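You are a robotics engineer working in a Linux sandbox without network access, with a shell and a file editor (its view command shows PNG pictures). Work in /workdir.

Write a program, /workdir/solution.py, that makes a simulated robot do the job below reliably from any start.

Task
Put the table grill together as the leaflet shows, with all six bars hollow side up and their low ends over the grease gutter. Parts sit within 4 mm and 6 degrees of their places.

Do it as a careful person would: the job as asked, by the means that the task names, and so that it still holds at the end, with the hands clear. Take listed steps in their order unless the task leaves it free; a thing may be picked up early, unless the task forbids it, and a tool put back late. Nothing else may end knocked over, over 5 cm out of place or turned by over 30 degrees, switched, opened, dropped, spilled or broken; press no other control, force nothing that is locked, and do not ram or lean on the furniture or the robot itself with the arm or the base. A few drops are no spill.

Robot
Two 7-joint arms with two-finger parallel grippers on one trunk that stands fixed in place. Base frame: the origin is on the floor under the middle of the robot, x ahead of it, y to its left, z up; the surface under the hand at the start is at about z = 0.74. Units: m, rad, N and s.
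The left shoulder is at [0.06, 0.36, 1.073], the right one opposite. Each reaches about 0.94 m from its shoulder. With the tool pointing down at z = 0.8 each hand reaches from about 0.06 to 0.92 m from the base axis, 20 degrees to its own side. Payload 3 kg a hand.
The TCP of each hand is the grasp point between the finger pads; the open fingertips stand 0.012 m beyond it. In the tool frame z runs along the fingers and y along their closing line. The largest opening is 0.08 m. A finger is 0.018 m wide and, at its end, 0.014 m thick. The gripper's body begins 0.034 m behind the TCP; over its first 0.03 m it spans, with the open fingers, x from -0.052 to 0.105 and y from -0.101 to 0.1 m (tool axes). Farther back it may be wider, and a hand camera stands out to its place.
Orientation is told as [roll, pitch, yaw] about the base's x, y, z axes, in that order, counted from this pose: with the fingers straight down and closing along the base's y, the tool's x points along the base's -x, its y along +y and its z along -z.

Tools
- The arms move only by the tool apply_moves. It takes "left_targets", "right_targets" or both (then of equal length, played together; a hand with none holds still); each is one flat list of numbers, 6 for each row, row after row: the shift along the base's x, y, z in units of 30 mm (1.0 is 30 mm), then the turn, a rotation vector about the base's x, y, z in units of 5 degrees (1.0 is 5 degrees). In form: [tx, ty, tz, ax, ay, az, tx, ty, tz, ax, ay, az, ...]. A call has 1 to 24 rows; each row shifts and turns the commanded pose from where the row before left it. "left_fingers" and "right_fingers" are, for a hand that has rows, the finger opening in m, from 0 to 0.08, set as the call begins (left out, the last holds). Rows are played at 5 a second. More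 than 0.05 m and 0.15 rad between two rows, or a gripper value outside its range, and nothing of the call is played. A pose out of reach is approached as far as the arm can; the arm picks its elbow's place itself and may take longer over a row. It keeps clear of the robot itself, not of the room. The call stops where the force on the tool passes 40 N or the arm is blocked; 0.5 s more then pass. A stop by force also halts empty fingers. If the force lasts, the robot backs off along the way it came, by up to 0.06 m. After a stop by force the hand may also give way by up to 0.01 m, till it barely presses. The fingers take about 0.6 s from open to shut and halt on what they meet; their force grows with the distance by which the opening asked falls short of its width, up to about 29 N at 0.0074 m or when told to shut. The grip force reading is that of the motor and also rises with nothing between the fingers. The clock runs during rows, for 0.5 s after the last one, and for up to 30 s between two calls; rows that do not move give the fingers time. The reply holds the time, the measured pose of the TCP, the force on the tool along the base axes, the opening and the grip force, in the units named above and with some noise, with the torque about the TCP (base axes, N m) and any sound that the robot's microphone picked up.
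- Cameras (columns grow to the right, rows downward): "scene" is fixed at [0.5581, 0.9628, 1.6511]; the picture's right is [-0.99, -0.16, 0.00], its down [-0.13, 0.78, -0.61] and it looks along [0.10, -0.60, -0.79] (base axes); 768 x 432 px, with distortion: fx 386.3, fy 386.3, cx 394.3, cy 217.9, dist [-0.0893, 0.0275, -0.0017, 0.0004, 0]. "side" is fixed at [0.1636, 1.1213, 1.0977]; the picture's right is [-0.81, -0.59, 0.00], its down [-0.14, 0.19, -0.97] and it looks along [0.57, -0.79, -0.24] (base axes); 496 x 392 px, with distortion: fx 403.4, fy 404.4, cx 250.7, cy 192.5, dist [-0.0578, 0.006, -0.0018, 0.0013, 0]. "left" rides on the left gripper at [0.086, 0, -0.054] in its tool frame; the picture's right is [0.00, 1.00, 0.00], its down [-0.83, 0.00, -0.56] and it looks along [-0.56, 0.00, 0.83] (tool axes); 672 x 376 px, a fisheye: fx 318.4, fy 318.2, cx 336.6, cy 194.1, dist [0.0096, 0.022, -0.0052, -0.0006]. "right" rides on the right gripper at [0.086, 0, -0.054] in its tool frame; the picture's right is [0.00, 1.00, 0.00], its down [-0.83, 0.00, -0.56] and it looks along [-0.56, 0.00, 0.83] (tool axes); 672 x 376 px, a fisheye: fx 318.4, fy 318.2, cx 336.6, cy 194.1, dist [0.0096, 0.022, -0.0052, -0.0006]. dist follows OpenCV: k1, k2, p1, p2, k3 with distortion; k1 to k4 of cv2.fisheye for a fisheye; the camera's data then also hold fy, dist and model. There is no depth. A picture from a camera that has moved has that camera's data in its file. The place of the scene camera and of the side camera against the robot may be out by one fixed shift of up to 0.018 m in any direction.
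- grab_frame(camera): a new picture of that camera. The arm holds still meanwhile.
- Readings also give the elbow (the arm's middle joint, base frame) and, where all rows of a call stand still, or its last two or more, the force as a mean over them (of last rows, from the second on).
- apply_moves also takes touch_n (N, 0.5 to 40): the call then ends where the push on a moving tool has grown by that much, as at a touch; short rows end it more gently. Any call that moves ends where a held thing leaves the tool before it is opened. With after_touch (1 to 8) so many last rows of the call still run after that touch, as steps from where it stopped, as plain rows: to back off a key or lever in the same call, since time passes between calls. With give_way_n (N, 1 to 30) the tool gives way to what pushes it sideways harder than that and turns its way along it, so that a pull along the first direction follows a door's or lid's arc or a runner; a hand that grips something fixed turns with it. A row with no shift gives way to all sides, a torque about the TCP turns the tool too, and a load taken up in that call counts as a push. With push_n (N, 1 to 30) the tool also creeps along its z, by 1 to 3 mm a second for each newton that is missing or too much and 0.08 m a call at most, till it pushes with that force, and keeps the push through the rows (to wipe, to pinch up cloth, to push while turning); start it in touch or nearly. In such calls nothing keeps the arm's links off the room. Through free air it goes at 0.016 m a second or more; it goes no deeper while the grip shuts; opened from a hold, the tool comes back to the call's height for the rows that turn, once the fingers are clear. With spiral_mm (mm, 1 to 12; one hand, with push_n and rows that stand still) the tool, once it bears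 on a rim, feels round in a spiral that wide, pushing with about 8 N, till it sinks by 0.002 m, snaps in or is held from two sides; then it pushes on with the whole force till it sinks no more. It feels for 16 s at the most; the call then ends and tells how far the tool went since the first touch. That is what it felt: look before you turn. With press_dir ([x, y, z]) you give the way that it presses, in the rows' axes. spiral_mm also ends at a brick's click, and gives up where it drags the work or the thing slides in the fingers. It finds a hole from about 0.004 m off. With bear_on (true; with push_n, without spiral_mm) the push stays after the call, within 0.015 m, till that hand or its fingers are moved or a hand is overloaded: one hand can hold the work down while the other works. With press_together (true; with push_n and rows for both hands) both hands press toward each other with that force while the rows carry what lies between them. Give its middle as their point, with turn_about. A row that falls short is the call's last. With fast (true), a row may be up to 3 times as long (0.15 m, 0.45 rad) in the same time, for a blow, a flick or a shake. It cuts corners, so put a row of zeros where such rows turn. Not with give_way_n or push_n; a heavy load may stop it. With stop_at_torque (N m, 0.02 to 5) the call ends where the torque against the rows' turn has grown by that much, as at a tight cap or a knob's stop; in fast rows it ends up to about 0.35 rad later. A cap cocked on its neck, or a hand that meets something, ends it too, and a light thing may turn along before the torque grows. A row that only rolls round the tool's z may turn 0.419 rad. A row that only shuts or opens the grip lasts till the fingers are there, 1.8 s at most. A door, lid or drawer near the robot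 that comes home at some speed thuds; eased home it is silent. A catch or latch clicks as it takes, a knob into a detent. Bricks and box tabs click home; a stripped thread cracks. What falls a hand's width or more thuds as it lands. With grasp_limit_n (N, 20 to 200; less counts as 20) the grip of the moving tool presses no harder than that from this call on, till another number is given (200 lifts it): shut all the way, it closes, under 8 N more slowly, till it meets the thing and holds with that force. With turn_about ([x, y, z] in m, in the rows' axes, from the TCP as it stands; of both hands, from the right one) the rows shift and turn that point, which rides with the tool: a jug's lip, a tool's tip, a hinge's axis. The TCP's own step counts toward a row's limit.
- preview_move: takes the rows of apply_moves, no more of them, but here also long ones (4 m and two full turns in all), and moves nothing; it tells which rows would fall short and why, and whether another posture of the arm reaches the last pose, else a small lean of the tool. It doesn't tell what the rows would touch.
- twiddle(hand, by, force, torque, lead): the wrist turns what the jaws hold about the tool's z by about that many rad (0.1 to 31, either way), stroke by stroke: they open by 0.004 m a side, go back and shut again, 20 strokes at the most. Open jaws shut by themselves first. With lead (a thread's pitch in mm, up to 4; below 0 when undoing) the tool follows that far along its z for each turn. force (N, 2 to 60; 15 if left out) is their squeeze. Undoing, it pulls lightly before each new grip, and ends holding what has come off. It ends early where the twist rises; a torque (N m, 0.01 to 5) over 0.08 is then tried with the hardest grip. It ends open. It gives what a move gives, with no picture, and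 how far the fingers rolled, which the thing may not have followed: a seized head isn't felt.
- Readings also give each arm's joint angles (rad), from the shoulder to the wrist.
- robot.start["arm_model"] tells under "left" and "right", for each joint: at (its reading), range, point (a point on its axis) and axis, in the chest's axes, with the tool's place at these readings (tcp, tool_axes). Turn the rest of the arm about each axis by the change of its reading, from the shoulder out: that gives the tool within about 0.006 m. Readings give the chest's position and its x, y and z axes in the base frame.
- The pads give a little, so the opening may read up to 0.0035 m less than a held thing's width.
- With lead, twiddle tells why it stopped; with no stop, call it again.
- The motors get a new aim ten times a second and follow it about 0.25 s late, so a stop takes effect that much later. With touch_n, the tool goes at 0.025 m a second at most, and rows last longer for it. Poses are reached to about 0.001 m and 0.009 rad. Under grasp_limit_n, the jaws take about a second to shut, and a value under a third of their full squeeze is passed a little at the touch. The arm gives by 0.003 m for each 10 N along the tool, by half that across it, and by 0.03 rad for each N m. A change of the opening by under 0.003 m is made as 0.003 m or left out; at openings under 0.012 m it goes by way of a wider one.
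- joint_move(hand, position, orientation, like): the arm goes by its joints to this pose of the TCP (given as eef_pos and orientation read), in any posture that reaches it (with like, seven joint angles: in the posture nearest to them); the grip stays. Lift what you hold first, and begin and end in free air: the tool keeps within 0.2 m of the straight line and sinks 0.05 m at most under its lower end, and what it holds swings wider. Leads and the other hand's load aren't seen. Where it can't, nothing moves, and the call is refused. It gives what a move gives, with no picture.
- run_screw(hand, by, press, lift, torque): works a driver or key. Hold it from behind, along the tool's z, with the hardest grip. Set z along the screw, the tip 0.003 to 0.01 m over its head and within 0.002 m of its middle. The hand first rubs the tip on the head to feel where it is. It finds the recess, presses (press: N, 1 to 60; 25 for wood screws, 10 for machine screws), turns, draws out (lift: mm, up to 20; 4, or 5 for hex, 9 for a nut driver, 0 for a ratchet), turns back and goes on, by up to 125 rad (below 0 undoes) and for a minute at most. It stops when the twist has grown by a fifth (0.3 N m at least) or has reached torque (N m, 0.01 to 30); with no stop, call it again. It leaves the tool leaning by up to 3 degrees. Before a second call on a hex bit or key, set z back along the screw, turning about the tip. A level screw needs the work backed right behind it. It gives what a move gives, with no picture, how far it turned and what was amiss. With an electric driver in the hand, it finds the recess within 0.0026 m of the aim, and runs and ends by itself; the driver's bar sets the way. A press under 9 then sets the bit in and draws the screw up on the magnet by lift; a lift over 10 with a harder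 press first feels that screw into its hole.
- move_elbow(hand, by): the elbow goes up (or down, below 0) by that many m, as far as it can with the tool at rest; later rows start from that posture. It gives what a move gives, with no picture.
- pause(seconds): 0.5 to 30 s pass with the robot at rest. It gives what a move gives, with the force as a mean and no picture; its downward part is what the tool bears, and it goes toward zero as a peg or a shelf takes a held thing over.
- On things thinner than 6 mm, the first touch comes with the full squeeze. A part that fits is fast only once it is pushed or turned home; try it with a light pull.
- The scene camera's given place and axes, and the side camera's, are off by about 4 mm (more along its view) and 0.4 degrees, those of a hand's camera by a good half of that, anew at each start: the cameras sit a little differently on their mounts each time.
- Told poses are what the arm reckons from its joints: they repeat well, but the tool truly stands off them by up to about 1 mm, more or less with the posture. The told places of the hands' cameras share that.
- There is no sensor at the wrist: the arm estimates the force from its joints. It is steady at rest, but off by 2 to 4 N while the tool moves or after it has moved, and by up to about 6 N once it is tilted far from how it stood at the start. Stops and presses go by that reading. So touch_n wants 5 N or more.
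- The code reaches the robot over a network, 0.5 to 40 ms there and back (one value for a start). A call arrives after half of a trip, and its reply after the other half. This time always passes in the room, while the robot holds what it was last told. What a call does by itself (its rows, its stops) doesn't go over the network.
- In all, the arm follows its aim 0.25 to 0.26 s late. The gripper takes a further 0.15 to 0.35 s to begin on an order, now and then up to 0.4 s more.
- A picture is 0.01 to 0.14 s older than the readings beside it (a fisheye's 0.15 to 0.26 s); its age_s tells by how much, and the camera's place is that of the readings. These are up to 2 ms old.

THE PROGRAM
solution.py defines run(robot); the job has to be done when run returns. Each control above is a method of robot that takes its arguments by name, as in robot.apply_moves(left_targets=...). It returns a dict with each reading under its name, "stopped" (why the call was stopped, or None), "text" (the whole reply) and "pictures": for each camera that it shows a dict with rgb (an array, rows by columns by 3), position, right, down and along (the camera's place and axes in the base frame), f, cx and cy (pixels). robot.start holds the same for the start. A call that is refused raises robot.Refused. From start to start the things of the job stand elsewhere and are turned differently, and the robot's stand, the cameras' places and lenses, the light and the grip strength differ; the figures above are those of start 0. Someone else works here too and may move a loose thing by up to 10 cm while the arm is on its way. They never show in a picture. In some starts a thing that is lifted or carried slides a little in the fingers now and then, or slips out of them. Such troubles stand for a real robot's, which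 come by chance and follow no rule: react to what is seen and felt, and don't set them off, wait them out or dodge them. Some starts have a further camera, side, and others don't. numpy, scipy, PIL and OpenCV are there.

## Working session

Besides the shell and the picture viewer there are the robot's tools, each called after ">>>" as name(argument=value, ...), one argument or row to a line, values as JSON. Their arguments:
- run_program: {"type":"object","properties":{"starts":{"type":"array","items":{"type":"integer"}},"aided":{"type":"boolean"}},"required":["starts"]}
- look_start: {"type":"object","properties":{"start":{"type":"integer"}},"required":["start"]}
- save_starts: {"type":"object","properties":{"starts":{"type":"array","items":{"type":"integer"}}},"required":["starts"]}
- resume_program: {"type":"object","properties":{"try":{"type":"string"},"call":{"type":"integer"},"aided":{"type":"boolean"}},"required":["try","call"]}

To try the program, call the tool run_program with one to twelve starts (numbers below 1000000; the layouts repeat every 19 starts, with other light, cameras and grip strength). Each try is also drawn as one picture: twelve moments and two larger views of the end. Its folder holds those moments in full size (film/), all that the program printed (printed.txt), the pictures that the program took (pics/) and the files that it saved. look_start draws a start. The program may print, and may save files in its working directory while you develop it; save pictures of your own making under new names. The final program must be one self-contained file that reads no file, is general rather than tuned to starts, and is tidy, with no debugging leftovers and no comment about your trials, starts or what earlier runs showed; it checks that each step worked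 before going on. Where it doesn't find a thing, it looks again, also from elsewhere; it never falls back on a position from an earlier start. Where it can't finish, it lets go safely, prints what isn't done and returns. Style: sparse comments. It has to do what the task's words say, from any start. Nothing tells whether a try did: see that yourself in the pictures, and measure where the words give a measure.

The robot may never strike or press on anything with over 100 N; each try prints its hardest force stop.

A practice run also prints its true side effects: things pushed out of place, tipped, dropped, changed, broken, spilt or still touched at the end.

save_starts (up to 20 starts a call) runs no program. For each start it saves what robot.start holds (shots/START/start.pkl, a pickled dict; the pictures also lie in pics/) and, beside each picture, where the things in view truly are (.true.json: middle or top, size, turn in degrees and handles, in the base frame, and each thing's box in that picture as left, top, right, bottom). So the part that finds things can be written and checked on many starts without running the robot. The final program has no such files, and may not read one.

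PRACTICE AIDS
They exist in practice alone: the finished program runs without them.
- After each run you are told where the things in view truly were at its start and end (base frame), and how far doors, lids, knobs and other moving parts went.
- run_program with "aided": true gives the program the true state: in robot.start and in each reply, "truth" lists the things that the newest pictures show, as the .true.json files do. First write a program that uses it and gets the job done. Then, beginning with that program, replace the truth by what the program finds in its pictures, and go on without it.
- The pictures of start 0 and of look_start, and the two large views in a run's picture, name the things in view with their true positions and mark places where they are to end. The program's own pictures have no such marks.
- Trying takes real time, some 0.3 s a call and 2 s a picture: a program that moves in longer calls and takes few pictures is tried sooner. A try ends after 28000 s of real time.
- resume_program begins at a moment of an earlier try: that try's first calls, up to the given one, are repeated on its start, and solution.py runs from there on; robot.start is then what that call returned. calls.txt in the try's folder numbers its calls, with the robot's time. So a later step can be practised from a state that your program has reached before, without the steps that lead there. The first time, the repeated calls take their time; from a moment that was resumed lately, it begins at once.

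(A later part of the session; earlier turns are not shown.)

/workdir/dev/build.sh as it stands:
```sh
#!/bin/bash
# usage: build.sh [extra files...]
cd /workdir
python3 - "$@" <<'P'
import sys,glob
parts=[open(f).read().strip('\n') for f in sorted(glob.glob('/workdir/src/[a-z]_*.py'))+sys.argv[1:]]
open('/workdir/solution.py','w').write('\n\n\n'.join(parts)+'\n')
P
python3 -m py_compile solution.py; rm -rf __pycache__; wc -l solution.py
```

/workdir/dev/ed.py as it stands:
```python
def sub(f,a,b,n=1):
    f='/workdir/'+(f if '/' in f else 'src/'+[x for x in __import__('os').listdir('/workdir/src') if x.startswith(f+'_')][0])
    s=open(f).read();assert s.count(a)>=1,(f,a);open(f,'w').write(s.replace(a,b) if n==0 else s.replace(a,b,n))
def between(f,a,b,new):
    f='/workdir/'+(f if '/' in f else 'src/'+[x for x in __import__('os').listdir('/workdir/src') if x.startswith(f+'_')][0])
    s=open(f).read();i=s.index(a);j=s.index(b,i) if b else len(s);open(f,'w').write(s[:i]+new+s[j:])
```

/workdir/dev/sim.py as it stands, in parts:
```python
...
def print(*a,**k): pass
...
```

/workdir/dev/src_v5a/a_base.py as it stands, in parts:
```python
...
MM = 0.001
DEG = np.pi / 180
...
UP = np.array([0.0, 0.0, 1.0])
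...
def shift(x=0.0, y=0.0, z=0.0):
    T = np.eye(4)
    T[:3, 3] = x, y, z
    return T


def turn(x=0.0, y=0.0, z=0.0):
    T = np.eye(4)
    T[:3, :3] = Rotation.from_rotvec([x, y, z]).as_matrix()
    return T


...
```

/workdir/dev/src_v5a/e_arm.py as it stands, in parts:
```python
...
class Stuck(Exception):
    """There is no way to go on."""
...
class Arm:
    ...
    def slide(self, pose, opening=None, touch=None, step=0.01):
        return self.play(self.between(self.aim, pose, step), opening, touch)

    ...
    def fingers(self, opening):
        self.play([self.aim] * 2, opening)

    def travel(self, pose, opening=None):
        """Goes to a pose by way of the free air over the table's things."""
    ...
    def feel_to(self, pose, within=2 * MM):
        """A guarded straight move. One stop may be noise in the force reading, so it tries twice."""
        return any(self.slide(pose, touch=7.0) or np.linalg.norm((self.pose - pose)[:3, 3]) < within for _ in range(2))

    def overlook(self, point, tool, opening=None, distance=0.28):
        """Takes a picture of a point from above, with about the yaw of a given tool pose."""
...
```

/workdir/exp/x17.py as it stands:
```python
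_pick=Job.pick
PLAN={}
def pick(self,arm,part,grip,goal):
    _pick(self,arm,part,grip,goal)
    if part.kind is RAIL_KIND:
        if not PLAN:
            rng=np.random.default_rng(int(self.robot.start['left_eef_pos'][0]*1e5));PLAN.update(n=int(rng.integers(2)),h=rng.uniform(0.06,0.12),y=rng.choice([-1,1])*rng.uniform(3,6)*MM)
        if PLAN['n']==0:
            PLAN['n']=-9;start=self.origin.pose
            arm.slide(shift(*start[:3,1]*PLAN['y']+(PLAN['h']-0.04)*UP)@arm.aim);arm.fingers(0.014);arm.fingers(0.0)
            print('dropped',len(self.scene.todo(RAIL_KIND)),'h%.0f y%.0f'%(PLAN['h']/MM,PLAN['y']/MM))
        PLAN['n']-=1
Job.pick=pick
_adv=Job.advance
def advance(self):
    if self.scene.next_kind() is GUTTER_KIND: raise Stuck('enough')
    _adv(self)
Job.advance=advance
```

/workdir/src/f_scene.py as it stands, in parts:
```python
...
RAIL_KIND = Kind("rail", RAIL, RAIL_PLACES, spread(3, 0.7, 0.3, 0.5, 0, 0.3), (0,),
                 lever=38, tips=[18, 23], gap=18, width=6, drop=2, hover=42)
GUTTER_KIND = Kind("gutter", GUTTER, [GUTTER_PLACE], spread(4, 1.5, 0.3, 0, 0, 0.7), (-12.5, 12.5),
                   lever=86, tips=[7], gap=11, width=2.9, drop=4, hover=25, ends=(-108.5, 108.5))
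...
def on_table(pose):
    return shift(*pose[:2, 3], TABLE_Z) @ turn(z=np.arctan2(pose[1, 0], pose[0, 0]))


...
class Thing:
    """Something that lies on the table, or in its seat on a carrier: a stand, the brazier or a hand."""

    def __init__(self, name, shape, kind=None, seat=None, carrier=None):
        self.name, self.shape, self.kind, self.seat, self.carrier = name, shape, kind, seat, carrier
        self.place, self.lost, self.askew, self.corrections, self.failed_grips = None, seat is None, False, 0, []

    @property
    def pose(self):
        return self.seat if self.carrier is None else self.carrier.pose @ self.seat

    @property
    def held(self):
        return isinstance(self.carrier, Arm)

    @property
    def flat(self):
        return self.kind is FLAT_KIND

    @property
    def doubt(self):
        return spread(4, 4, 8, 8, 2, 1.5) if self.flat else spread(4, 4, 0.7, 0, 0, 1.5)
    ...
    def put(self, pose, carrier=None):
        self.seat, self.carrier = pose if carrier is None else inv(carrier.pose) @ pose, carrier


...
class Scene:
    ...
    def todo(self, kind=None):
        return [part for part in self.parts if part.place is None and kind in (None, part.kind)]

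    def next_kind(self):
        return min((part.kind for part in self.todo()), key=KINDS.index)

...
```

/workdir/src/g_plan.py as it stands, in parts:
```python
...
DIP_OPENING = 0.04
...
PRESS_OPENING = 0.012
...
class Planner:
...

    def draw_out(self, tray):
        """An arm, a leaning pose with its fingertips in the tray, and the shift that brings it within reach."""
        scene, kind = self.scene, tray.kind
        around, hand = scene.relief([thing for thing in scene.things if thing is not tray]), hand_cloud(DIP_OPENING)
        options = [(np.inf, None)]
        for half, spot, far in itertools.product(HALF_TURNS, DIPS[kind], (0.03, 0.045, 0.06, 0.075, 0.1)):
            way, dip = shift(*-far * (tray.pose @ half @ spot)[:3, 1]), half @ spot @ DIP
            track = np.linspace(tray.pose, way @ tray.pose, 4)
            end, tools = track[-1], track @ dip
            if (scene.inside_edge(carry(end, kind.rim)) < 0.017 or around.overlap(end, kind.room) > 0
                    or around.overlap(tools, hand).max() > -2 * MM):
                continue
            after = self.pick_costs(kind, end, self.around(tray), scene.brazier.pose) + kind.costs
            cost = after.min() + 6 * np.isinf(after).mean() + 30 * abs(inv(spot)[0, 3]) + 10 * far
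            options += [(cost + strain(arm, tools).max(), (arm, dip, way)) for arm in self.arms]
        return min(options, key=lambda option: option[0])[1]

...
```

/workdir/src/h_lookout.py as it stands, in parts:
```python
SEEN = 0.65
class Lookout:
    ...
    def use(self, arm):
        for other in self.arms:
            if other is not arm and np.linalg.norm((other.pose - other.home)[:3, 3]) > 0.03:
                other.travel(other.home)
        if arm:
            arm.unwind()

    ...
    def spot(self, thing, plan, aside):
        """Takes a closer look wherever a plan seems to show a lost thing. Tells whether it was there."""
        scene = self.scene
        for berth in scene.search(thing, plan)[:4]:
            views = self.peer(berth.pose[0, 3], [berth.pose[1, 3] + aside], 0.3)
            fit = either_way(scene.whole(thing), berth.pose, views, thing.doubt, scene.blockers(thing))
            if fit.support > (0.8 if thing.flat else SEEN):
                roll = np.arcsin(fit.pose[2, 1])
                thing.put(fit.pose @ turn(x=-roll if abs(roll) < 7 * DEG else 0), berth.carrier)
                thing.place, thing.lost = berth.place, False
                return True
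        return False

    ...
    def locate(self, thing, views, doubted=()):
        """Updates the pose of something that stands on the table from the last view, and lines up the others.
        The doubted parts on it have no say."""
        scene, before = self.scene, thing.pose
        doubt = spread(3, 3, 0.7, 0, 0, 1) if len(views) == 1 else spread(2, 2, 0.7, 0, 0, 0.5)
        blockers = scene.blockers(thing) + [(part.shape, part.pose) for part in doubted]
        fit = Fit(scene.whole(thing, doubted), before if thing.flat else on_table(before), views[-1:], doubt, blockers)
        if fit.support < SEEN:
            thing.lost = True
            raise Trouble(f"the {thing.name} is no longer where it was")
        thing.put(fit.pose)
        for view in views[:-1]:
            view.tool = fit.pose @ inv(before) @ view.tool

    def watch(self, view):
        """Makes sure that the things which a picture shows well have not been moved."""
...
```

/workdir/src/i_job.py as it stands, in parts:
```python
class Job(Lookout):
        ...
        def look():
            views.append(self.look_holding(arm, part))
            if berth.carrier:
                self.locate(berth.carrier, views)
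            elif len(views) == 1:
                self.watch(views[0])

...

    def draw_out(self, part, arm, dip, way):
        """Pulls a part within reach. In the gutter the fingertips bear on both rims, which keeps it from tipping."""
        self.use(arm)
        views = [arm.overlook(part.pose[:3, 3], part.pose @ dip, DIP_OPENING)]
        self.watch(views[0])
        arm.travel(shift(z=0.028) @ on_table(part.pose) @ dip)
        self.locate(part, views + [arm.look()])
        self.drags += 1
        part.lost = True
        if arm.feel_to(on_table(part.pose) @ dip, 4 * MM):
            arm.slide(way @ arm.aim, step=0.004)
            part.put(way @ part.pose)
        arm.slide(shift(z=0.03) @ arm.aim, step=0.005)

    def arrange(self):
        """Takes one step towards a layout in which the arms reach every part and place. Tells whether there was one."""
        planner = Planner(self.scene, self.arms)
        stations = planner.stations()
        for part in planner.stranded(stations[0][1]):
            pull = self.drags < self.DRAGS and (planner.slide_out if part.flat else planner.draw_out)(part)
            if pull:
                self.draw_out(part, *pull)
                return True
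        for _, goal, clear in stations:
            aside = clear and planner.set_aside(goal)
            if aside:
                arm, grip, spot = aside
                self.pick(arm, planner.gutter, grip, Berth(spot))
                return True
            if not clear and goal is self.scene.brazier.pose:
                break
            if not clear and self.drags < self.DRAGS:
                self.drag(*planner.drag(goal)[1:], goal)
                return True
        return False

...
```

```bash
cd /workdir/dev && cat ed.py && python3 - <<'P'
from ed import *
between('i','    def draw_out(','    def arrange(','''    def draw_out(self, part, arm, dip, way):
        """Pulls a part within reach with the fingertips, which press on a fallen rail or dip into a tray.
        In the gutter they bear on both rims, which keeps it from tipping."""
        self.use(arm)
        views = [arm.overlook(part.pose[:3, 3], part.pose @ dip, PRESS_OPENING if part.flat else DIP_OPENING)]
        self.watch(views[0])
        arm.travel(shift(z=0.028) @ part.settled @ dip)
        self.locate(part, views + [arm.look()])
        self.drags += 1
        part.lost = True
        if part.flat:
            arm.feel_to(shift(z=-6 * MM) @ part.settled @ dip)
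            arm.slide(shift(z=-2.5 * MM) @ arm.aim)
        if part.flat or arm.feel_to(part.settled @ dip, 4 * MM):
            arm.slide(way @ arm.aim, step=0.004)
            part.put(way @ part.pose)
        arm.slide(shift(z=0.03) @ arm.aim, step=0.005)

''')
sub('f','''    @property
    def doubt(self):''','''    @property
    def settled(self):
        """The pose of a loose thing, which stands level on the table unless it has fallen over."""
        return self.pose if self.flat else on_table(self.pose)

    @property
    def doubt(self):''')
sub('h','before if thing.flat else on_table(before), views[-1:]','thing.settled, views[-1:]')
P
cat t61.py; cat ../runs/058_start152/trace.txt | grep -n "flat" | head -60
```

```text
def sub(f,a,b,n=1):
    f='/workdir/'+(f if '/' in f else 'src/'+[x for x in __import__('os').listdir('/workdir/src') if x.startswith(f+'_')][0])
    s=open(f).read();assert s.count(a)>=1,(f,a);open(f,'w').write(s.replace(a,b) if n==0 else s.replace(a,b,n))
def between(f,a,b,new):
    f='/workdir/'+(f if '/' in f else 'src/'+[x for x in __import__('os').listdir('/workdir/src') if x.startswith(f+'_')][0])
    s=open(f).read();i=s.index(a);j=s.index(b,i) if b else len(s);open(f,'w').write(s[:i]+new+s[j:])
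from lib import *
LY=shift(0,-0.021,0.003)@turn(x=-90*DEG);FL=joined([(RAIL,LY)])
ims=[];D=spread(4,4,8,8,2,1.5)
for r in runs('040'):
    V=runviews(r)
    for d in json.load(open(V.dir+'/drops.json'))[:]:
        if not d['away'] or d['i']==2: continue
        n=d['view'];views=[V[n],V[n+1]];S=viewscene(V,n);part=S.parts[d['i']];part.lost=True
        last=np.array(V.snaps and part.pose[:2,3]);t0=time.time()
        plan=Plan(views,last-0.18,last+0.18);others=S.blockers(part);taken=Relief(others,TABLE_Z)
        free=lambda pose:np.mean(taken.depths(pose,FL.points)>0.006)<0.15
        for name,C in (('shifts',[c@shift(k*0.036) for c in plan.candidates(FL,shift(z=TABLE_Z+0.012),2,free) for k in range(-2,3)]),
                       ('levels',[c for z in (0,0.012,0.024) for c in plan.candidates(FL,shift(z=TABLE_Z+z),4,free)])):
            res=[]
            for c in C:
                points=carry(c,FL.points[::5]);shown={view:view.sees(points,others).mean() for view in views}
                view=max(shown,key=lambda view:shown[view]-np.linalg.norm(view.eye-c[:3,3]))
                if shown[view]>max(0.3,0.7*view.sees(points).mean()): res.append(either_way(FL,c,[view],D,others))
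            res.sort(key=lambda f:-f.merit);o=['%.2f/%.2f'%(f.merit,f.support) for f in res[:4]]
            f=res[0];mid=carry(f.pose,[0,0,0.003])
            e=Rotation.from_matrix(f.pose[:3,:3]).as_euler('xyz')/DEG
            print(r,name,d['tilt'],'z',round((d['c'][2]-0.743)/MM),*o,'err',((mid-d['c'])/MM).round(1),'rpy',e.round(1),d['yaw'],'%.1fs'%(time.time()-t0))
            v=V[n+2];g=either_way(FL,f.pose,[v],D,others);mid=carry(g.pose,[0,0,0.003])
            print('    near',round(g.merit,2),round(g.support,2),((mid-d['c'])/MM).round(1),(Rotation.from_matrix(g.pose[:3,:3]).as_euler('xyz')/DEG).round(1))
229:     fit flat+ v [27] d [ 2.   0.2 -4.6] [ 2.7  0.8 -1.2] sup 0.54 n 177 m 1.04
230:     fit flat+ v [27] d [ 0.1 -1.2 -2.4] [-3.6  0.7 -0.8] sup 0.30 n 157 m 0.38
231:     fit flat+ v [27] d [ 1.8 -0.7 -5.2] [ 2.8  1.5 -1.6] sup 0.56 n 209 m 1.05
232:     fit flat+ v [27] d [-13.3  -2.7   2.9] [-5.6  1.3 -0.3] sup 0.43 n 188 m 0.74
233:     fit flat+ v [26] d [  4.2  -3.6 -13.1] [-0.  -0.  -0.9] sup 0.74 n 178 m 1.58
234:     fit flat+ v [26] d [ -4.    3.6 -12.6] [-0.8 -0.1 -1. ] sup 0.26 n 182 m 0.48
235:     fit flat+ v [26] d [ 2.1 -4.  -9. ] [ 1.2  1.3 -0.7] sup 0.41 n 176 m 0.85
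236:     fit flat+ v [26] d [ 3.9  3.8 -7.6] [-1.9  1.  -1. ] sup 0.22 n 180 m 0.33
237:     fit flat+ v [26] d [ 0.4 -4.3 -7.5] [ 3.2  1.8 -0.6] sup 0.35 n 203 m 0.82
238:     fit flat+ v [26] d [ 5.2  4.2 -7. ] [-4.8  0.2 -0.5] sup 0.21 n 192 m 0.40
239:     fit flat+ v [27] d [ 1.8  0.9 -2.7] [ 3.5 -0.  -1. ] sup 0.52 n 151 m 0.97
240:     fit flat+ v [27] d [-0.5 -1.2 -2.3] [-3.9  0.8 -0.8] sup 0.30 n 135 m 0.36
241:     fit flat+ v [27] d [ 2.  -0.4 -4.2] [ 2.8  0.9 -1.3] sup 0.54 n 177 m 1.04
242:     fit flat+ v [27] d [ 0.3 -0.7 -1.9] [-3.9  0.7 -0.8] sup 0.29 n 157 m 0.37
243:     fit flat+ v [27] d [ 1.7 -1.3 -4.8] [ 3.   1.6 -1.6] sup 0.55 n 209 m 1.03
244:     fit flat+ v [27] d [-13.4  -2.    3.1] [-5.7  1.2 -0.4] sup 0.42 n 188 m 0.74
245:     fit flat+ v [26] d [  4.3  -4.4 -13.2] [ 0.1 -0.  -0.9] sup 0.74 n 178 m 1.58
246:     fit flat+ v [26] d [ -4.1   4.4 -12.8] [-1.1  0.  -0.9] sup 0.28 n 194 m 0.49
247:     fit flat+ v [26] d [ 2.1 -4.8 -8.5] [ 1.1  1.4 -0.7] sup 0.41 n 175 m 0.85
248:     fit flat+ v [26] d [ 3.7  4.8 -8.3] [ 0.9  1.3 -1. ] sup 0.23 n 181 m 0.34
249:     fit flat+ v [27] d [ 2.6 -1.7 -4.4] [1.5 1.2 2.5] sup 0.40 n 157 m 0.67
250:     fit flat+ v [27] d [-1.5  2.5 -5.3] [ 0.5 -0.6  3.1] sup 0.32 n 167 m 0.38
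251:     fit flat+ v [27] d [ 0.4 -0.3 -7.8] [-0.4  2.1  2.7] sup 0.48 n 167 m 0.93
252:     fit flat+ v [27] d [-0.8  0.7 -3.7] [ 1.2 -0.3  3.2] sup 0.42 n 173 m 0.62
253:     fit flat+ v [27] d [ 6.6  1.3 -6.3] [-2.3 -0.1  2.6] sup 0.44 n 154 m 0.77
254:     fit flat+ v [27] d [-5.9 -1.8 -6.7] [-0.8 -0.1  3.3] sup 0.46 n 186 m 0.75
255:     fit flat+ v [26] d [-1.8  1.9 -7.9] [15.5  1.8  2.8] sup 0.42 n 164 m 0.66
256:     fit flat+ v [26] d [ 1.6 -1.9 -7.8] [-15.2  -2.3   2.3] sup 0.42 n 132 m 0.54
257:     fit flat+ v [26] d [-4.3  4.6 -7.2] [9.  2.3 2.3] sup 0.43 n 154 m 0.82
258:     fit flat+ v [26] d [ 1.4 -7.3 -1. ] [ 0.8 -2.2  2.4] sup 0.32 n 145 m 0.54
260:     fit flat+ v [28] d [-0.3  0.9  0.5] [ 2.1 -0.4  0. ] sup 0.77 n 177 m 1.63
261:     fit flat+ v [28] d [ 0.3 -0.8  0.3] [-1.2  0.3 -0. ] sup 0.33 n 172 m 0.55
263:     fit flat+ v [29] d [-0.2  0.3  1.1] [ 0.4  0.  -0.2] sup 0.75 n 172 m 1.59
264:     fit flat+ v [29] d [ 0.2 -0.3  1. ] [-0.4  0.  -0.1] sup 0.31 n 170 m 0.53
266:     fit flat+ v [30] d [ 2.4 -2.2 -6.1] [-0.  -0.2  0.5] sup 0.51 n 162 m 1.00
267:     fit flat+ v [30] d [-12.    1.8  -6.5] [-1.9 -0.1  0.5] sup 0.30 n 158 m 0.54
269:     fit flat+ v [31] d [ 1.4 -2.1 -7.1] [3.3 0.3 0.2] sup 0.40 n 161 m 0.78
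270:     fit flat+ v [31] d [ 1.6  2.4 -6.6] [-1.2  0.1  0.2] sup 0.19 n 170 m 0.28
301:     fit flat+ v [32] d [-2.8  0.4  2.6] [5.2 0.1 0.2] sup 0.61 n 161 m 0.86
302:     fit flat+ v [32] d [4.6 1.3 4.6] [-4.9 -0.1  0.2] sup 0.57 n 184 m 0.83
303:     fit flat+ v [32] d [-7.2 -4.4  8.2] [3.6 0.6 0.6] sup 0.61 n 188 m 1.02
304:     fit flat+ v [32] d [4.  2.2 5.7] [-4.5 -0.   0.1] sup 0.60 n 210 m 0.97
305:     fit flat+ v [32] d [-3.5  2.7  0.2] [5.8 0.6 0.5] sup 0.65 n 189 m 1.14
306:     fit flat+ v [32] d [-1.3 -1.3  1.8] [-5.5 -0.5  0.4] sup 0.58 n 210 m 0.96
307:     fit flat+ v [32] d [-4.6  2.3  0.6] [5.5 1.1 0.9] sup 0.66 n 189 m 1.21
308:     fit flat+ v [32] d [ 3.7 -2.8 -0. ] [-5.8 -1.2  0.9] sup 0.59 n 210 m 1.00
309:     fit flat+ v [32] d [-13.5  -1.    4.3] [4.2 0.3 0.2] sup 0.63 n 189 m 1.10
310:     fit flat+ v [32] d [-1.6  0.4  3.6] [-4.5  0.1 -0.1] sup 0.56 n 210 m 0.85
311:     fit flat+ v [32] d [-4.7  1.8  5.2] [-3.9  0.1 -0.1] sup 0.56 n 193 m 0.80
312:     fit flat+ v [32] d [-2.8  3.3 -0.5] [5.4 0.9 0.7] sup 0.57 n 194 m 0.87
313:     fit flat+ v [32] d [-0.3 -0.5  2.5] [-4.8 -0.3  0.2] sup 0.57 n 208 m 0.89
314:     fit flat+ v [32] d [-1.5  1.2  1.8] [4.8 0.2 0.2] sup 0.53 n 190 m 0.69
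315:     fit flat+ v [32] d [ 6.6 -2.9 -0.1] [-5.8 -1.2  1. ] sup 0.59 n 210 m 1.00
316:     fit flat+ v [32] d [-7.3  2.5  0.4] [5.6 1.2 0.9] sup 0.66 n 189 m 1.22
317:     fit flat+ v [32] d [ 1.2 -1.9  1.1] [-5.7 -0.6  0.5] sup 0.57 n 210 m 0.94
318:     fit flat+ v [32] d [-6.1  2.7  0.1] [5.8 0.8 0.7] sup 0.65 n 189 m 1.13
319:     fit flat+ v [32] d [6.9 2.3 5.8] [-4.4 -0.1  0.1] sup 0.60 n 210 m 0.97
320:     fit flat+ v [32] d [-9.8 -5.3  9.1] [3.3 0.7 0.7] sup 0.61 n 188 m 1.01
321:     fit flat+ v [32] d [-2.4  0.6  3.8] [-4.3 -0.1  0.1] sup 0.55 n 180 m 0.77
322:     fit flat+ v [32] d [ 5.2 -1.3  4.7] [3.9 0.  0. ] sup 0.60 n 165 m 0.87
```

```bash
cd /workdir/dev && python3 - <<'P'
from ed import *
sub('h',"if fit.support > (0.8 if thing.flat else SEEN):","if fit.support > SEEN and (fit.merit > 1.5 or not thing.flat):")
P
./build.sh exp/common.py exp/trace.py exp/x17.py; cat ../runs/058_start161/printed.txt ../runs/058_start163/printed.txt ../runs/058_start152/printed.txt
```

```text
1821 solution.py
dropped 1 h77 y-6
Trying again: the rail has left the fingers.
Stopping: no arm can take a rail to its place.
Not in place: 1 x rail, 1 x gutter, 6 x bar
real 243 cpu 44
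dropped 2 h109 y4
Trying again: the rail has left the fingers.
Stopping: no arm can take a rail to its place.
Not in place: 1 x rail, 1 x gutter, 6 x bar
real 199 cpu 41
Trying again: the coal pan is no longer where it was.
dropped 2 h110 y-3
Trying again: the rail has left the fingers.
Stopping: the rail could not be found.
Not in place: 2 x rail, 1 x gutter, 6 x bar
real 264 cpu 61
```

>>> run_program(
  starts=[161,163,152,155,158,166],
  aided=true,
)

```text
start 161: the program ran to its end; ended at 350 s after 158 calls; force stops 0; side effects: none; picture: runs/060_start161/film.png
truly, at the start (base frame, m): table brazier middle [0.813, 0.06, 0.789], turned -85.0 degrees; coal pan middle [0.749, 0.505, 0.754], turned 57.0 degrees; grease gutter middle [0.623, 0.169, 0.75], turned -86.0 degrees; notched rail middle [0.821, 0.329, 0.771], turned 6.0 degrees; notched rail middle [0.827, 0.279, 0.771], turned 6.0 degrees; grill bar middle [0.742, -0.182, 0.769], turned -95.0 degrees; grill bar middle [0.738, -0.222, 0.769], turned -95.0 degrees; grill bar middle [0.734, -0.262, 0.769], turned -95.0 degrees; grill bar middle [0.731, -0.301, 0.769], turned -95.0 degrees; grill bar middle [0.727, -0.341, 0.769], turned -95.0 degrees; grill bar middle [0.724, -0.381, 0.769], turned -95.0 degrees; notched block middle [0.733, -0.281, 0.754], turned -95.0 degrees; slotted block middle [0.824, 0.304, 0.752], turned -84.0 degrees
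truly, at the end (base frame, m): table brazier middle [0.695, 0.061, 0.789], turned -85.0 degrees; coal pan middle [0.712, 0.063, 0.778], turned 95.0 degrees; grease gutter middle [0.602, 0.308, 0.75], turned -90.0 degrees; notched rail middle [0.653, 0.058, 0.823], turned -85.0 degrees; notched rail middle [0.772, 0.069, 0.831], turned -85.0 degrees; grill bar middle [0.742, -0.182, 0.769], turned -95.0 degrees; grill bar middle [0.738, -0.222, 0.769], turned -95.0 degrees; grill bar middle [0.734, -0.262, 0.769], turned -95.0 degrees; grill bar middle [0.731, -0.301, 0.769], turned -95.0 degrees; grill bar middle [0.727, -0.341, 0.769], turned -95.0 degrees; grill bar middle [0.724, -0.381, 0.769], turned -95.0 degrees
dropped 1 h77 y-6
Trying again: the rail has left the fingers.
Stopping: enough.
Not in place: 1 x gutter, 6 x bar
real 327 cpu 43

start 163: the program ran to its end; ended at 237 s after 111 calls; force stops 0; side effects: none; picture: runs/060_start163/film.png
truly, at the start (base frame, m): table brazier middle [0.737, 0.09, 0.789], turned -90.0 degrees; coal pan middle [0.755, 0.532, 0.754], turned 10.0 degrees; grease gutter middle [0.578, 0.156, 0.75], turned -101.0 degrees; notched rail middle [0.723, 0.372, 0.771], turned -5.0 degrees; notched rail middle [0.719, 0.322, 0.771], turned -5.0 degrees; grill bar middle [0.826, -0.196, 0.769], turned -123.0 degrees; grill bar middle [0.804, -0.229, 0.769], turned -123.0 degrees; grill bar middle [0.782, -0.263, 0.769], turned -123.0 degrees; grill bar middle [0.76, -0.296, 0.769], turned -123.0 degrees; grill bar middle [0.738, -0.33, 0.769], turned -123.0 degrees; grill bar middle [0.716, -0.363, 0.769], turned -123.0 degrees; slotted block middle [0.721, 0.347, 0.752], turned -95.0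 degrees; notched block middle [0.771, -0.28, 0.754], turned -123.0 degrees
truly, at the end (base frame, m): table brazier middle [0.737, 0.09, 0.789], turned -90.0 degrees; coal pan middle [0.755, 0.09, 0.778], turned -90.0 degrees; grease gutter middle [0.578, 0.156, 0.75], turned -101.0 degrees; notched rail middle [0.695, 0.09, 0.823], turned -90.0 degrees; notched rail middle [0.814, 0.09, 0.831], turned -90.0 degrees; grill bar middle [0.826, -0.196, 0.769], turned -123.0 degrees; grill bar middle [0.804, -0.229, 0.769], turned -123.0 degrees; grill bar middle [0.782, -0.263, 0.769], turned -123.0 degrees; grill bar middle [0.76, -0.296, 0.769], turned -123.0 degrees; grill bar middle [0.738, -0.33, 0.769], turned -123.0 degrees; grill bar middle [0.716, -0.363, 0.769], turned -123.0 degrees
dropped 2 h109 y4
Trying again: the rail has left the fingers.
Stopping: enough.
Not in place: 1 x gutter, 6 x bar
real 237 cpu 38

start 152: the program ran to its end; ended at 282 s after 127 calls; force stops 0; side effects: none; picture: runs/060_start152/film.png
truly, at the start (base frame, m): table brazier middle [0.767, 0.216, 0.789], turned -84.0 degrees; coal pan middle [0.732, 0.678, 0.754], turned 143.0 degrees; grease gutter middle [0.57, 0.243, 0.75], turned -99.0 degrees; notched rail middle [0.802, 0.503, 0.771], turned 9.0 degrees; notched rail middle [0.81, 0.454, 0.771], turned 9.0 degrees; grill bar middle [0.696, -0.001, 0.769], turned -88.0 degrees; grill bar middle [0.697, -0.041, 0.769], turned -88.0 degrees; grill bar middle [0.698, -0.081, 0.769], turned -88.0 degrees; grill bar middle [0.699, -0.121, 0.769], turned -88.0 degrees; grill bar middle [0.701, -0.161, 0.769], turned -88.0 degrees; grill bar middle [0.702, -0.201, 0.769], turned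 -88.0 degrees; notched block middle [0.699, -0.101, 0.754], turned -88.0 degrees
truly, at the end (base frame, m): table brazier middle [0.767, 0.216, 0.789], turned -84.0 degrees; coal pan middle [0.784, 0.218, 0.778], turned 96.0 degrees; grease gutter middle [0.57, 0.243, 0.75], turned -99.0 degrees; notched rail middle [0.726, 0.212, 0.823], turned -84.0 degrees; notched rail middle [0.844, 0.225, 0.831], turned -84.0 degrees; grill bar middle [0.696, -0.001, 0.769], turned -88.0 degrees; grill bar middle [0.697, -0.041, 0.769], turned -88.0 degrees; grill bar middle [0.698, -0.081, 0.769], turned -88.0 degrees; grill bar middle [0.699, -0.121, 0.769], turned -88.0 degrees; grill bar middle [0.701, -0.161, 0.769], turned -88.0 degrees; grill bar middle [0.702, -0.201, 0.769], turned -88.0 degrees
dropped 2 h110 y-3
Trying again: the rail has left the fingers.
Stopping: enough.
Not in place: 1 x gutter, 6 x bar
real 279 cpu 38

start 155: the program ran to its end; ended at 354 s after 162 calls; force stops 0; side effects: none; picture: runs/060_start155/film.png
truly, at the start (base frame, m): table brazier middle [0.75, 0.168, 0.789], turned -92.0 degrees; coal pan middle [0.723, 0.635, 0.754], turned 68.0 degrees; grease gutter middle [0.592, 0.066, 0.75], turned -100.0 degrees; notched rail middle [0.805, 0.444, 0.771], turned -2.0 degrees; notched rail middle [0.803, 0.394, 0.771], turned -2.0 degrees; grill bar middle [0.84, -0.076, 0.769], turned -120.0 degrees; grill bar middle [0.82, -0.111, 0.769], turned -120.0 degrees; grill bar middle [0.8, -0.146, 0.769], turned -120.0 degrees; grill bar middle [0.78, -0.181, 0.769], turned -120.0 degrees; grill bar middle [0.761, -0.215, 0.769], turned -120.0 degrees; grill bar middle [0.741, -0.25, 0.769], turned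 -120.0 degrees; slotted block middle [0.804, 0.419, 0.752], turned -92.0 degrees; notched block middle [0.79, -0.163, 0.754], turned -120.0 degrees
truly, at the end (base frame, m): table brazier middle [0.633, 0.151, 0.789], turned -91.0 degrees; coal pan middle [0.651, 0.151, 0.778], turned 89.0 degrees; grease gutter middle [0.62, -0.16, 0.75], turned -90.0 degrees; notched rail middle [0.71, 0.15, 0.831], turned -91.0 degrees; notched rail middle [0.591, 0.153, 0.823], turned -91.0 degrees; grill bar middle [0.84, -0.076, 0.769], turned -120.0 degrees; grill bar middle [0.82, -0.111, 0.769], turned -120.0 degrees; grill bar middle [0.8, -0.146, 0.769], turned -120.0 degrees; grill bar middle [0.78, -0.181, 0.769], turned -120.0 degrees; grill bar middle [0.761, -0.215, 0.769], turned -120.0 degrees; grill bar middle [0.741, -0.25, 0.769], turned -120.0 degrees
Trying again: the right arm was stopped on its way.
Trying again: the gutter has left the fingers.
dropped 2 h77 y-5
Trying again: the rail has left the fingers.
Stopping: enough.
Not in place: 1 x gutter, 6 x bar
real 318 cpu 46

start 158: the program ran to its end; ended at 368 s after 167 calls; force stops 0; side effects: none; picture: runs/060_start158/film.png
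truly, at the start (base frame, m): table brazier middle [0.789, 0.171, 0.789], turned -89.0 degrees; coal pan middle [0.681, 0.626, 0.754], turned -92.0 degrees; grease gutter middle [0.622, 0.167, 0.75], turned -78.0 degrees; notched rail middle [0.708, 0.441, 0.771], turned 5.0 degrees; notched rail middle [0.712, 0.391, 0.771], turned 5.0 degrees; grill bar middle [0.665, -0.055, 0.769], turned -78.0 degrees; grill bar middle [0.673, -0.095, 0.769], turned -78.0 degrees; grill bar middle [0.682, -0.134, 0.769], turned -78.0 degrees; grill bar middle [0.69, -0.173, 0.769], turned -78.0 degrees; grill bar middle [0.698, -0.212, 0.769], turned -78.0 degrees; grill bar middle [0.707, -0.251, 0.769], turned -78.0 degrees; slotted block middle [0.71, 0.416, 0.752], turned -85.0 degrees; notched block middle [0.686, -0.153, 0.754], turned -78.0 degrees
truly, at the end (base frame, m): table brazier middle [0.732, 0.153, 0.789], turned -88.0 degrees; coal pan middle [0.749, 0.154, 0.778], turned -88.0 degrees; grease gutter middle [0.551, 0.228, 0.75], turned -90.0 degrees; notched rail middle [0.69, 0.152, 0.823], turned -88.0 degrees; notched rail middle [0.81, 0.154, 0.831], turned -88.0 degrees; grill bar middle [0.665, -0.055, 0.769], turned -78.0 degrees; grill bar middle [0.673, -0.095, 0.769], turned -78.0 degrees; grill bar middle [0.682, -0.134, 0.769], turned -78.0 degrees; grill bar middle [0.69, -0.173, 0.769], turned -78.0 degrees; grill bar middle [0.698, -0.212, 0.769], turned -78.0 degrees; grill bar middle [0.707, -0.251, 0.769], turned -78.0 degrees
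dropped 1 h94 y5
Trying again: the rail has left the fingers.
Trying again: the rail lies askew in the fingers.
Stopping: enough.
Not in place: 1 x gutter, 6 x bar
real 351 cpu 49

start 166: the program ran to its end; ended at 234 s after 111 calls; force stops 0; side effects: none; picture: runs/060_start166/film.png
truly, at the start (base frame, m): table brazier middle [0.743, 0.167, 0.789], turned -95.0 degrees; coal pan middle [0.788, 0.637, 0.754], turned 116.0 degrees; grease gutter middle [0.569, 0.191, 0.75], turned -93.0 degrees; notched rail middle [0.69, 0.423, 0.771], turned 2.0 degrees; notched rail middle [0.691, 0.373, 0.771], turned 2.0 degrees; grill bar middle [0.701, -0.059, 0.769], turned -112.0 degrees; grill bar middle [0.687, -0.096, 0.769], turned -112.0 degrees; grill bar middle [0.672, -0.133, 0.769], turned -112.0 degrees; grill bar middle [0.657, -0.171, 0.769], turned -112.0 degrees; grill bar middle [0.642, -0.208, 0.769], turned -112.0 degrees; grill bar middle [0.628, -0.245, 0.769], turned -112.0 degrees; notched block middle [0.664, -0.152, 0.754], turned -112.0 degrees; slotted block middle [0.691, 0.398, 0.752], turned -88.0 degrees
truly, at the end (base frame, m): table brazier middle [0.743, 0.167, 0.789], turned -95.0 degrees; coal pan middle [0.761, 0.166, 0.778], turned 85.0 degrees; grease gutter middle [0.569, 0.191, 0.75], turned -93.0 degrees; notched rail middle [0.701, 0.171, 0.823], turned -95.0 degrees; notched rail middle [0.821, 0.161, 0.831], turned -95.0 degrees; grill bar middle [0.701, -0.059, 0.769], turned -112.0 degrees; grill bar middle [0.687, -0.096, 0.769], turned -112.0 degrees; grill bar middle [0.672, -0.133, 0.769], turned -112.0 degrees; grill bar middle [0.657, -0.171, 0.769], turned -112.0 degrees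; grill bar middle [0.642, -0.208, 0.769], turned -112.0 degrees; grill bar middle [0.628, -0.245, 0.769], turned -112.0 degrees; slotted block middle [0.691, 0.398, 0.752], turned -88.0 degrees
dropped 2 h65 y-6
Trying again: the rail has left the fingers.
Stopping: enough.
Not in place: 1 x gutter, 6 x bar
real 232 cpu 35
```

```bash
cd /workdir/runs && for s in 161 163 152 155 158 166; do echo "== $s"; grep -E "^(hand_over|draw_out|find|!!|pick|put_back|drag)|stopped|text" 060_start$s/trace.txt | cut -c1-170 | sed -e 's/ q \[.*//' ; done
```

```text
== 161
find brazier call 16 t 17 cpu 2
find bar stand call 19 t 32 cpu 8
find rail stand call 22 t 44 cpu 12
find coal pan call 25 t 59 cpu 17
find gutter call 27 t 69 cpu 20
pick left gutter [-36.  -12.5  19. ] [  0. 180.   0.] berth(None None [602.  308.2 740. ] [ -0.  -0. -90.]) call 29 t 82 cpu 26
drag left [  0. -81.  57.] [  0. 180.   0.] [710.6  61.4 739.2] [ -0.    0.  -85.1] call 48 t 117 cpu 30
pick left coal pan [21.9 53.5 25.8] [179.3  -0.   15.7] berth(brazier 0 [ 0.  0. 24.] [  0.   0. 180.]) call 60 t 140 cpu 33
pick left rail [ 0. -0. 30.] [180.  -0.   0.] berth(brazier 1 [  0. -60.  62.] [  0.   0. 180.]) call 81 t 174 cpu 34
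pick left rail [ 0. -0. 30.] [180.  -0.   0.] berth(brazier 0 [ 0. 60. 70.] [  0.   0. 180.]) call 102 t 207 cpu 35
find rail call 114 t 226 cpu 35
pick left rail [-36.   0.  12.] [  0. 180.   0.] None call 122 t 241 cpu 41
hand_over rail right [ 36. -11.   3.] [ -0.  127.3 127.3] [ 680.    0. 1000.] [-45.   0.   0.] call 131 t 254 cpu 41
hand_over rail left [-0.  9.  3.] [   0.   127.3 -127.3] [ 680.    0. 1000.] [0. 0. 0.] call 138 t 275 cpu 42
== 163
find brazier call 16 t 18 cpu 2
find bar stand call 19 t 36 cpu 8
find rail stand call 22 t 53 cpu 12
find coal pan call 25 t 68 cpu 17
find gutter call 27 t 76 cpu 20
pick left coal pan [21.9 53.5 25.8] [179.3  -0.   15.7] berth(brazier 0 [ 0.  0. 24.] [  0.   0. 180.]) call 29 t 91 cpu 28
pick left rail [ 0. -0. 30.] [180.  -0.   0.] berth(brazier 1 [  0. -60.  62.] [  0.   0. 180.]) call 50 t 130 cpu 29
       text 61 heard: thud
find rail call 62 t 150 cpu 29
pick left rail [ 0. -0. 30.] [180.  -0.   0.] berth(brazier 1 [  0. -60.  62.] [  0.   0. 180.]) call 68 t 163 cpu 35
pick left rail [40.1 -0.  31.3] [-177.3    0.    31.3] berth(brazier 0 [ 0. 60. 70.] [  0.   0. 180.]) call 89 t 199 cpu 36
== 152
find brazier call 16 t 17 cpu 2
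find bar stand call 19 t 36 cpu 8
find rail stand call 22 t 49 cpu 12
find coal pan call 25 t 62 cpu 17
find gutter call 27 t 71 cpu 20
pick left coal pan [-21.9 -53.5  25.8] [  -0. -170.   -0.] berth(brazier 0 [ 0.  0. 24.] [0. 0. 0.]) call 29 t 86 cpu 26
pick left rail [-0.  0. 30.] [  0. 180.   0.] berth(brazier 1 [  0. -60.  62.] [0. 0. 0.]) call 50 t 121 cpu 27
find rail call 62 t 141 cpu 28
pick left rail [-0.  0. 35.] [  0. 180.   0.] berth(brazier 1 [  0. -60.  62.] [0. 0. 0.]) call 70 t 159 cpu 35
pick left rail [-36.   0.  12.] [  0. 180.   0.] None call 91 t 196 cpu 36
hand_over rail right [ 36. -11.   3.] [ -0.  127.3 127.3] [ 680.    0. 1000.] [-45.   0.   0.] call 100 t 208 cpu 37
hand_over rail left [-2.1  9.8  3. ] [ -10.7  122.  -122. ] [ 680.    0. 1000.] [0. 0. 0.] call 107 t 226 cpu 37
== 155
find brazier call 16 t 17 cpu 1
find bar stand call 19 t 30 cpu 7
find rail stand call 22 t 45 cpu 11
find coal pan call 25 t 61 cpu 16
find gutter call 27 t 70 cpu 19
pick right gutter [-36.   12.5  19. ] [  0. 180.   0.] berth(None None [ 619.6 -159.3  740. ] [ 0.  0. 90.]) call 29 t 83 cpu 26
       stopped 40 stopped in row 4 (right hand): the held thing left the tool; the commanded pose is now the measured one
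!! Trouble the right arm was stopped on its way
find gutter call 40 t 102 cpu 27
pick right gutter [ 36.  -12.5  19. ] [180.  -0.   0.] berth(None None [ 619.6 -159.3  740. ] [ -0.  -0. -90.]) call 47 t 117 cpu 32
drag left [  0. -81.  57.] [  0. 180.   0.] [648.6 147.  740.8] [ -0.  -0. -92.] call 67 t 155 cpu 35
pick left coal pan [-21.9 -53.5  25.8] [  -0. -170.   -0.] berth(brazier 0 [ 0.  0. 24.] [0. 0. 0.]) call 80 t 180 cpu 38
pick left rail [-0.  0. 30.] [  0. 180.   0.] berth(brazier 0 [ 0. 60. 70.] [0. 0. 0.]) call 101 t 211 cpu 39
find rail call 113 t 231 cpu 39
pick left rail [ 0. -0. 30.] [180.  -0.   0.] berth(brazier 0 [ 0. 60. 70.] [  0.   0. 180.]) call 119 t 240 cpu 43
pick left rail [-0.  0. 30.] [  0. 180.   0.] berth(brazier 1 [  0. -60.  62.] [0. 0. 0.]) call 140 t 277 cpu 44
== 158
find brazier call 16 t 18 cpu 2
find bar stand call 19 t 37 cpu 8
find rail stand call 22 t 51 cpu 12
find coal pan call 25 t 65 cpu 17
find gutter call 27 t 71 cpu 20
pick right gutter [-33.9  12.5  19.8] [  -0. -170.   -0.] berth(None None [550.  227.6 740. ] [ 0.  0. 90.]) call 29 t 89 cpu 27
drag left [ 35. -81.  57.] [  0. 180.   0.] [747.3 149.4 738.6] [ -0.   -0.  -88.9] call 49 t 127 cpu 31
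pick left coal pan [-21.9 -53.5  25.8] [  -0. -170.   -0.] berth(brazier 0 [ 0.  0. 24.] [0. 0. 0.]) call 63 t 156 cpu 34
pick left rail [ 0. -0. 30.] [180.  -0.   0.] berth(brazier 1 [  0. -60.  62.] [  0.   0. 180.]) call 84 t 192 cpu 36
pick left rail [ 0. -0. 30.] [180.  -0.   0.] berth(brazier 0 [ 0. 60. 70.] [  0.   0. 180.]) call 105 t 228 cpu 37
find rail call 117 t 248 cpu 37
pick left rail [12.  0. 30.] [  0. 180.   0.] berth(brazier 0 [ 0. 60. 70.] [0. 0. 0.]) call 123 t 260 cpu 42
!! Trouble the rail lies askew in the fingers
put_back rail call 134 t 280 cpu 43
find rail call 139 t 298 cpu 43
pick left rail [-12.   0.  30.] [180.  -0.   0.] berth(brazier 0 [ 0. 60. 70.] [  0.   0. 180.]) call 145 t 309 cpu 47
== 166
find brazier call 16 t 17 cpu 2
find bar stand call 19 t 37 cpu 8
find rail stand call 22 t 52 cpu 12
find coal pan call 25 t 68 cpu 17
find gutter call 27 t 75 cpu 20
pick left coal pan [21.9 53.5 25.8] [179.3  -0.   15.7] berth(brazier 0 [ 0.  0. 24.] [  0.   0. 180.]) call 29 t 91 cpu 26
pick left rail [-0.  0. 30.] [  0. 180.   0.] berth(brazier 1 [  0. -60.  62.] [0. 0. 0.]) call 50 t 126 cpu 27
find rail call 62 t 144 cpu 27
pick left rail [-0.  0. 30.] [  0. 180.   0.] berth(brazier 1 [  0. -60.  62.] [0. 0. 0.]) call 68 t 157 cpu 32
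pick left rail [-38.1   0.   30.8] [  0. 170.   0.] berth(brazier 0 [ 0. 60. 70.] [0. 0. 0.]) call 89 t 194 cpu 33
```

View /workdir/runs/060_start161/film.png

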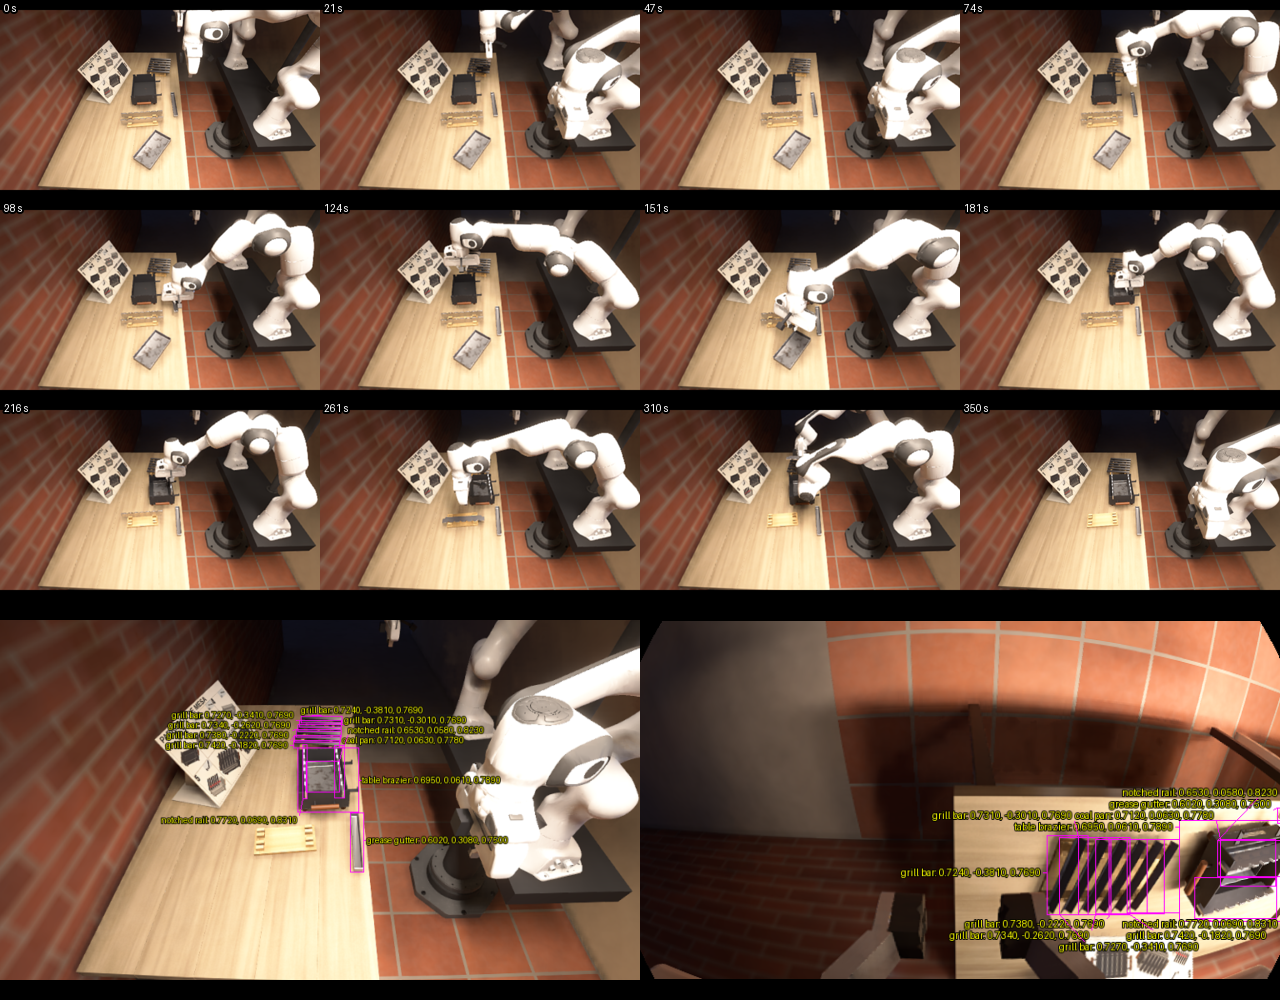

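```bash
cd /workdir && cat > exp/x19.py <<'P'
_pick=Job.pick
PLAN={}
def pick(self,arm,part,grip,goal):
    _pick(self,arm,part,grip,goal)
    if part.kind is RAIL_KIND:
        if not PLAN:
            rng=np.random.default_rng(int(self.robot.start['left_eef_pos'][0]*1e5)+7);PLAN.update(n=int(rng.integers(2)),h=rng.uniform(0.05,0.1),y=rng.choice([-1,1])*rng.uniform(8,22)*MM)
        if PLAN['n']==0:
            PLAN['n']=-9;start=self.origin.pose
            arm.slide(shift(*start[:3,1]*PLAN['y']+(PLAN['h']-0.04)*UP)@arm.aim@turn(x=8*DEG));arm.fingers(0.014);arm.fingers(0.0)
            print('dropped',len(self.scene.todo(RAIL_KIND)),'h%.0f y%.0f'%(PLAN['h']/MM,PLAN['y']/MM))
        PLAN['n']-=1
Job.pick=pick
_adv=Job.advance
def advance(self):
    if self.scene.next_kind() is GUTTER_KIND: raise Stuck('enough')
    _adv(self)
Job.advance=advance
P
dev/build.sh exp/common.py exp/trace.py exp/x19.py
```

```text
1821 solution.py
```

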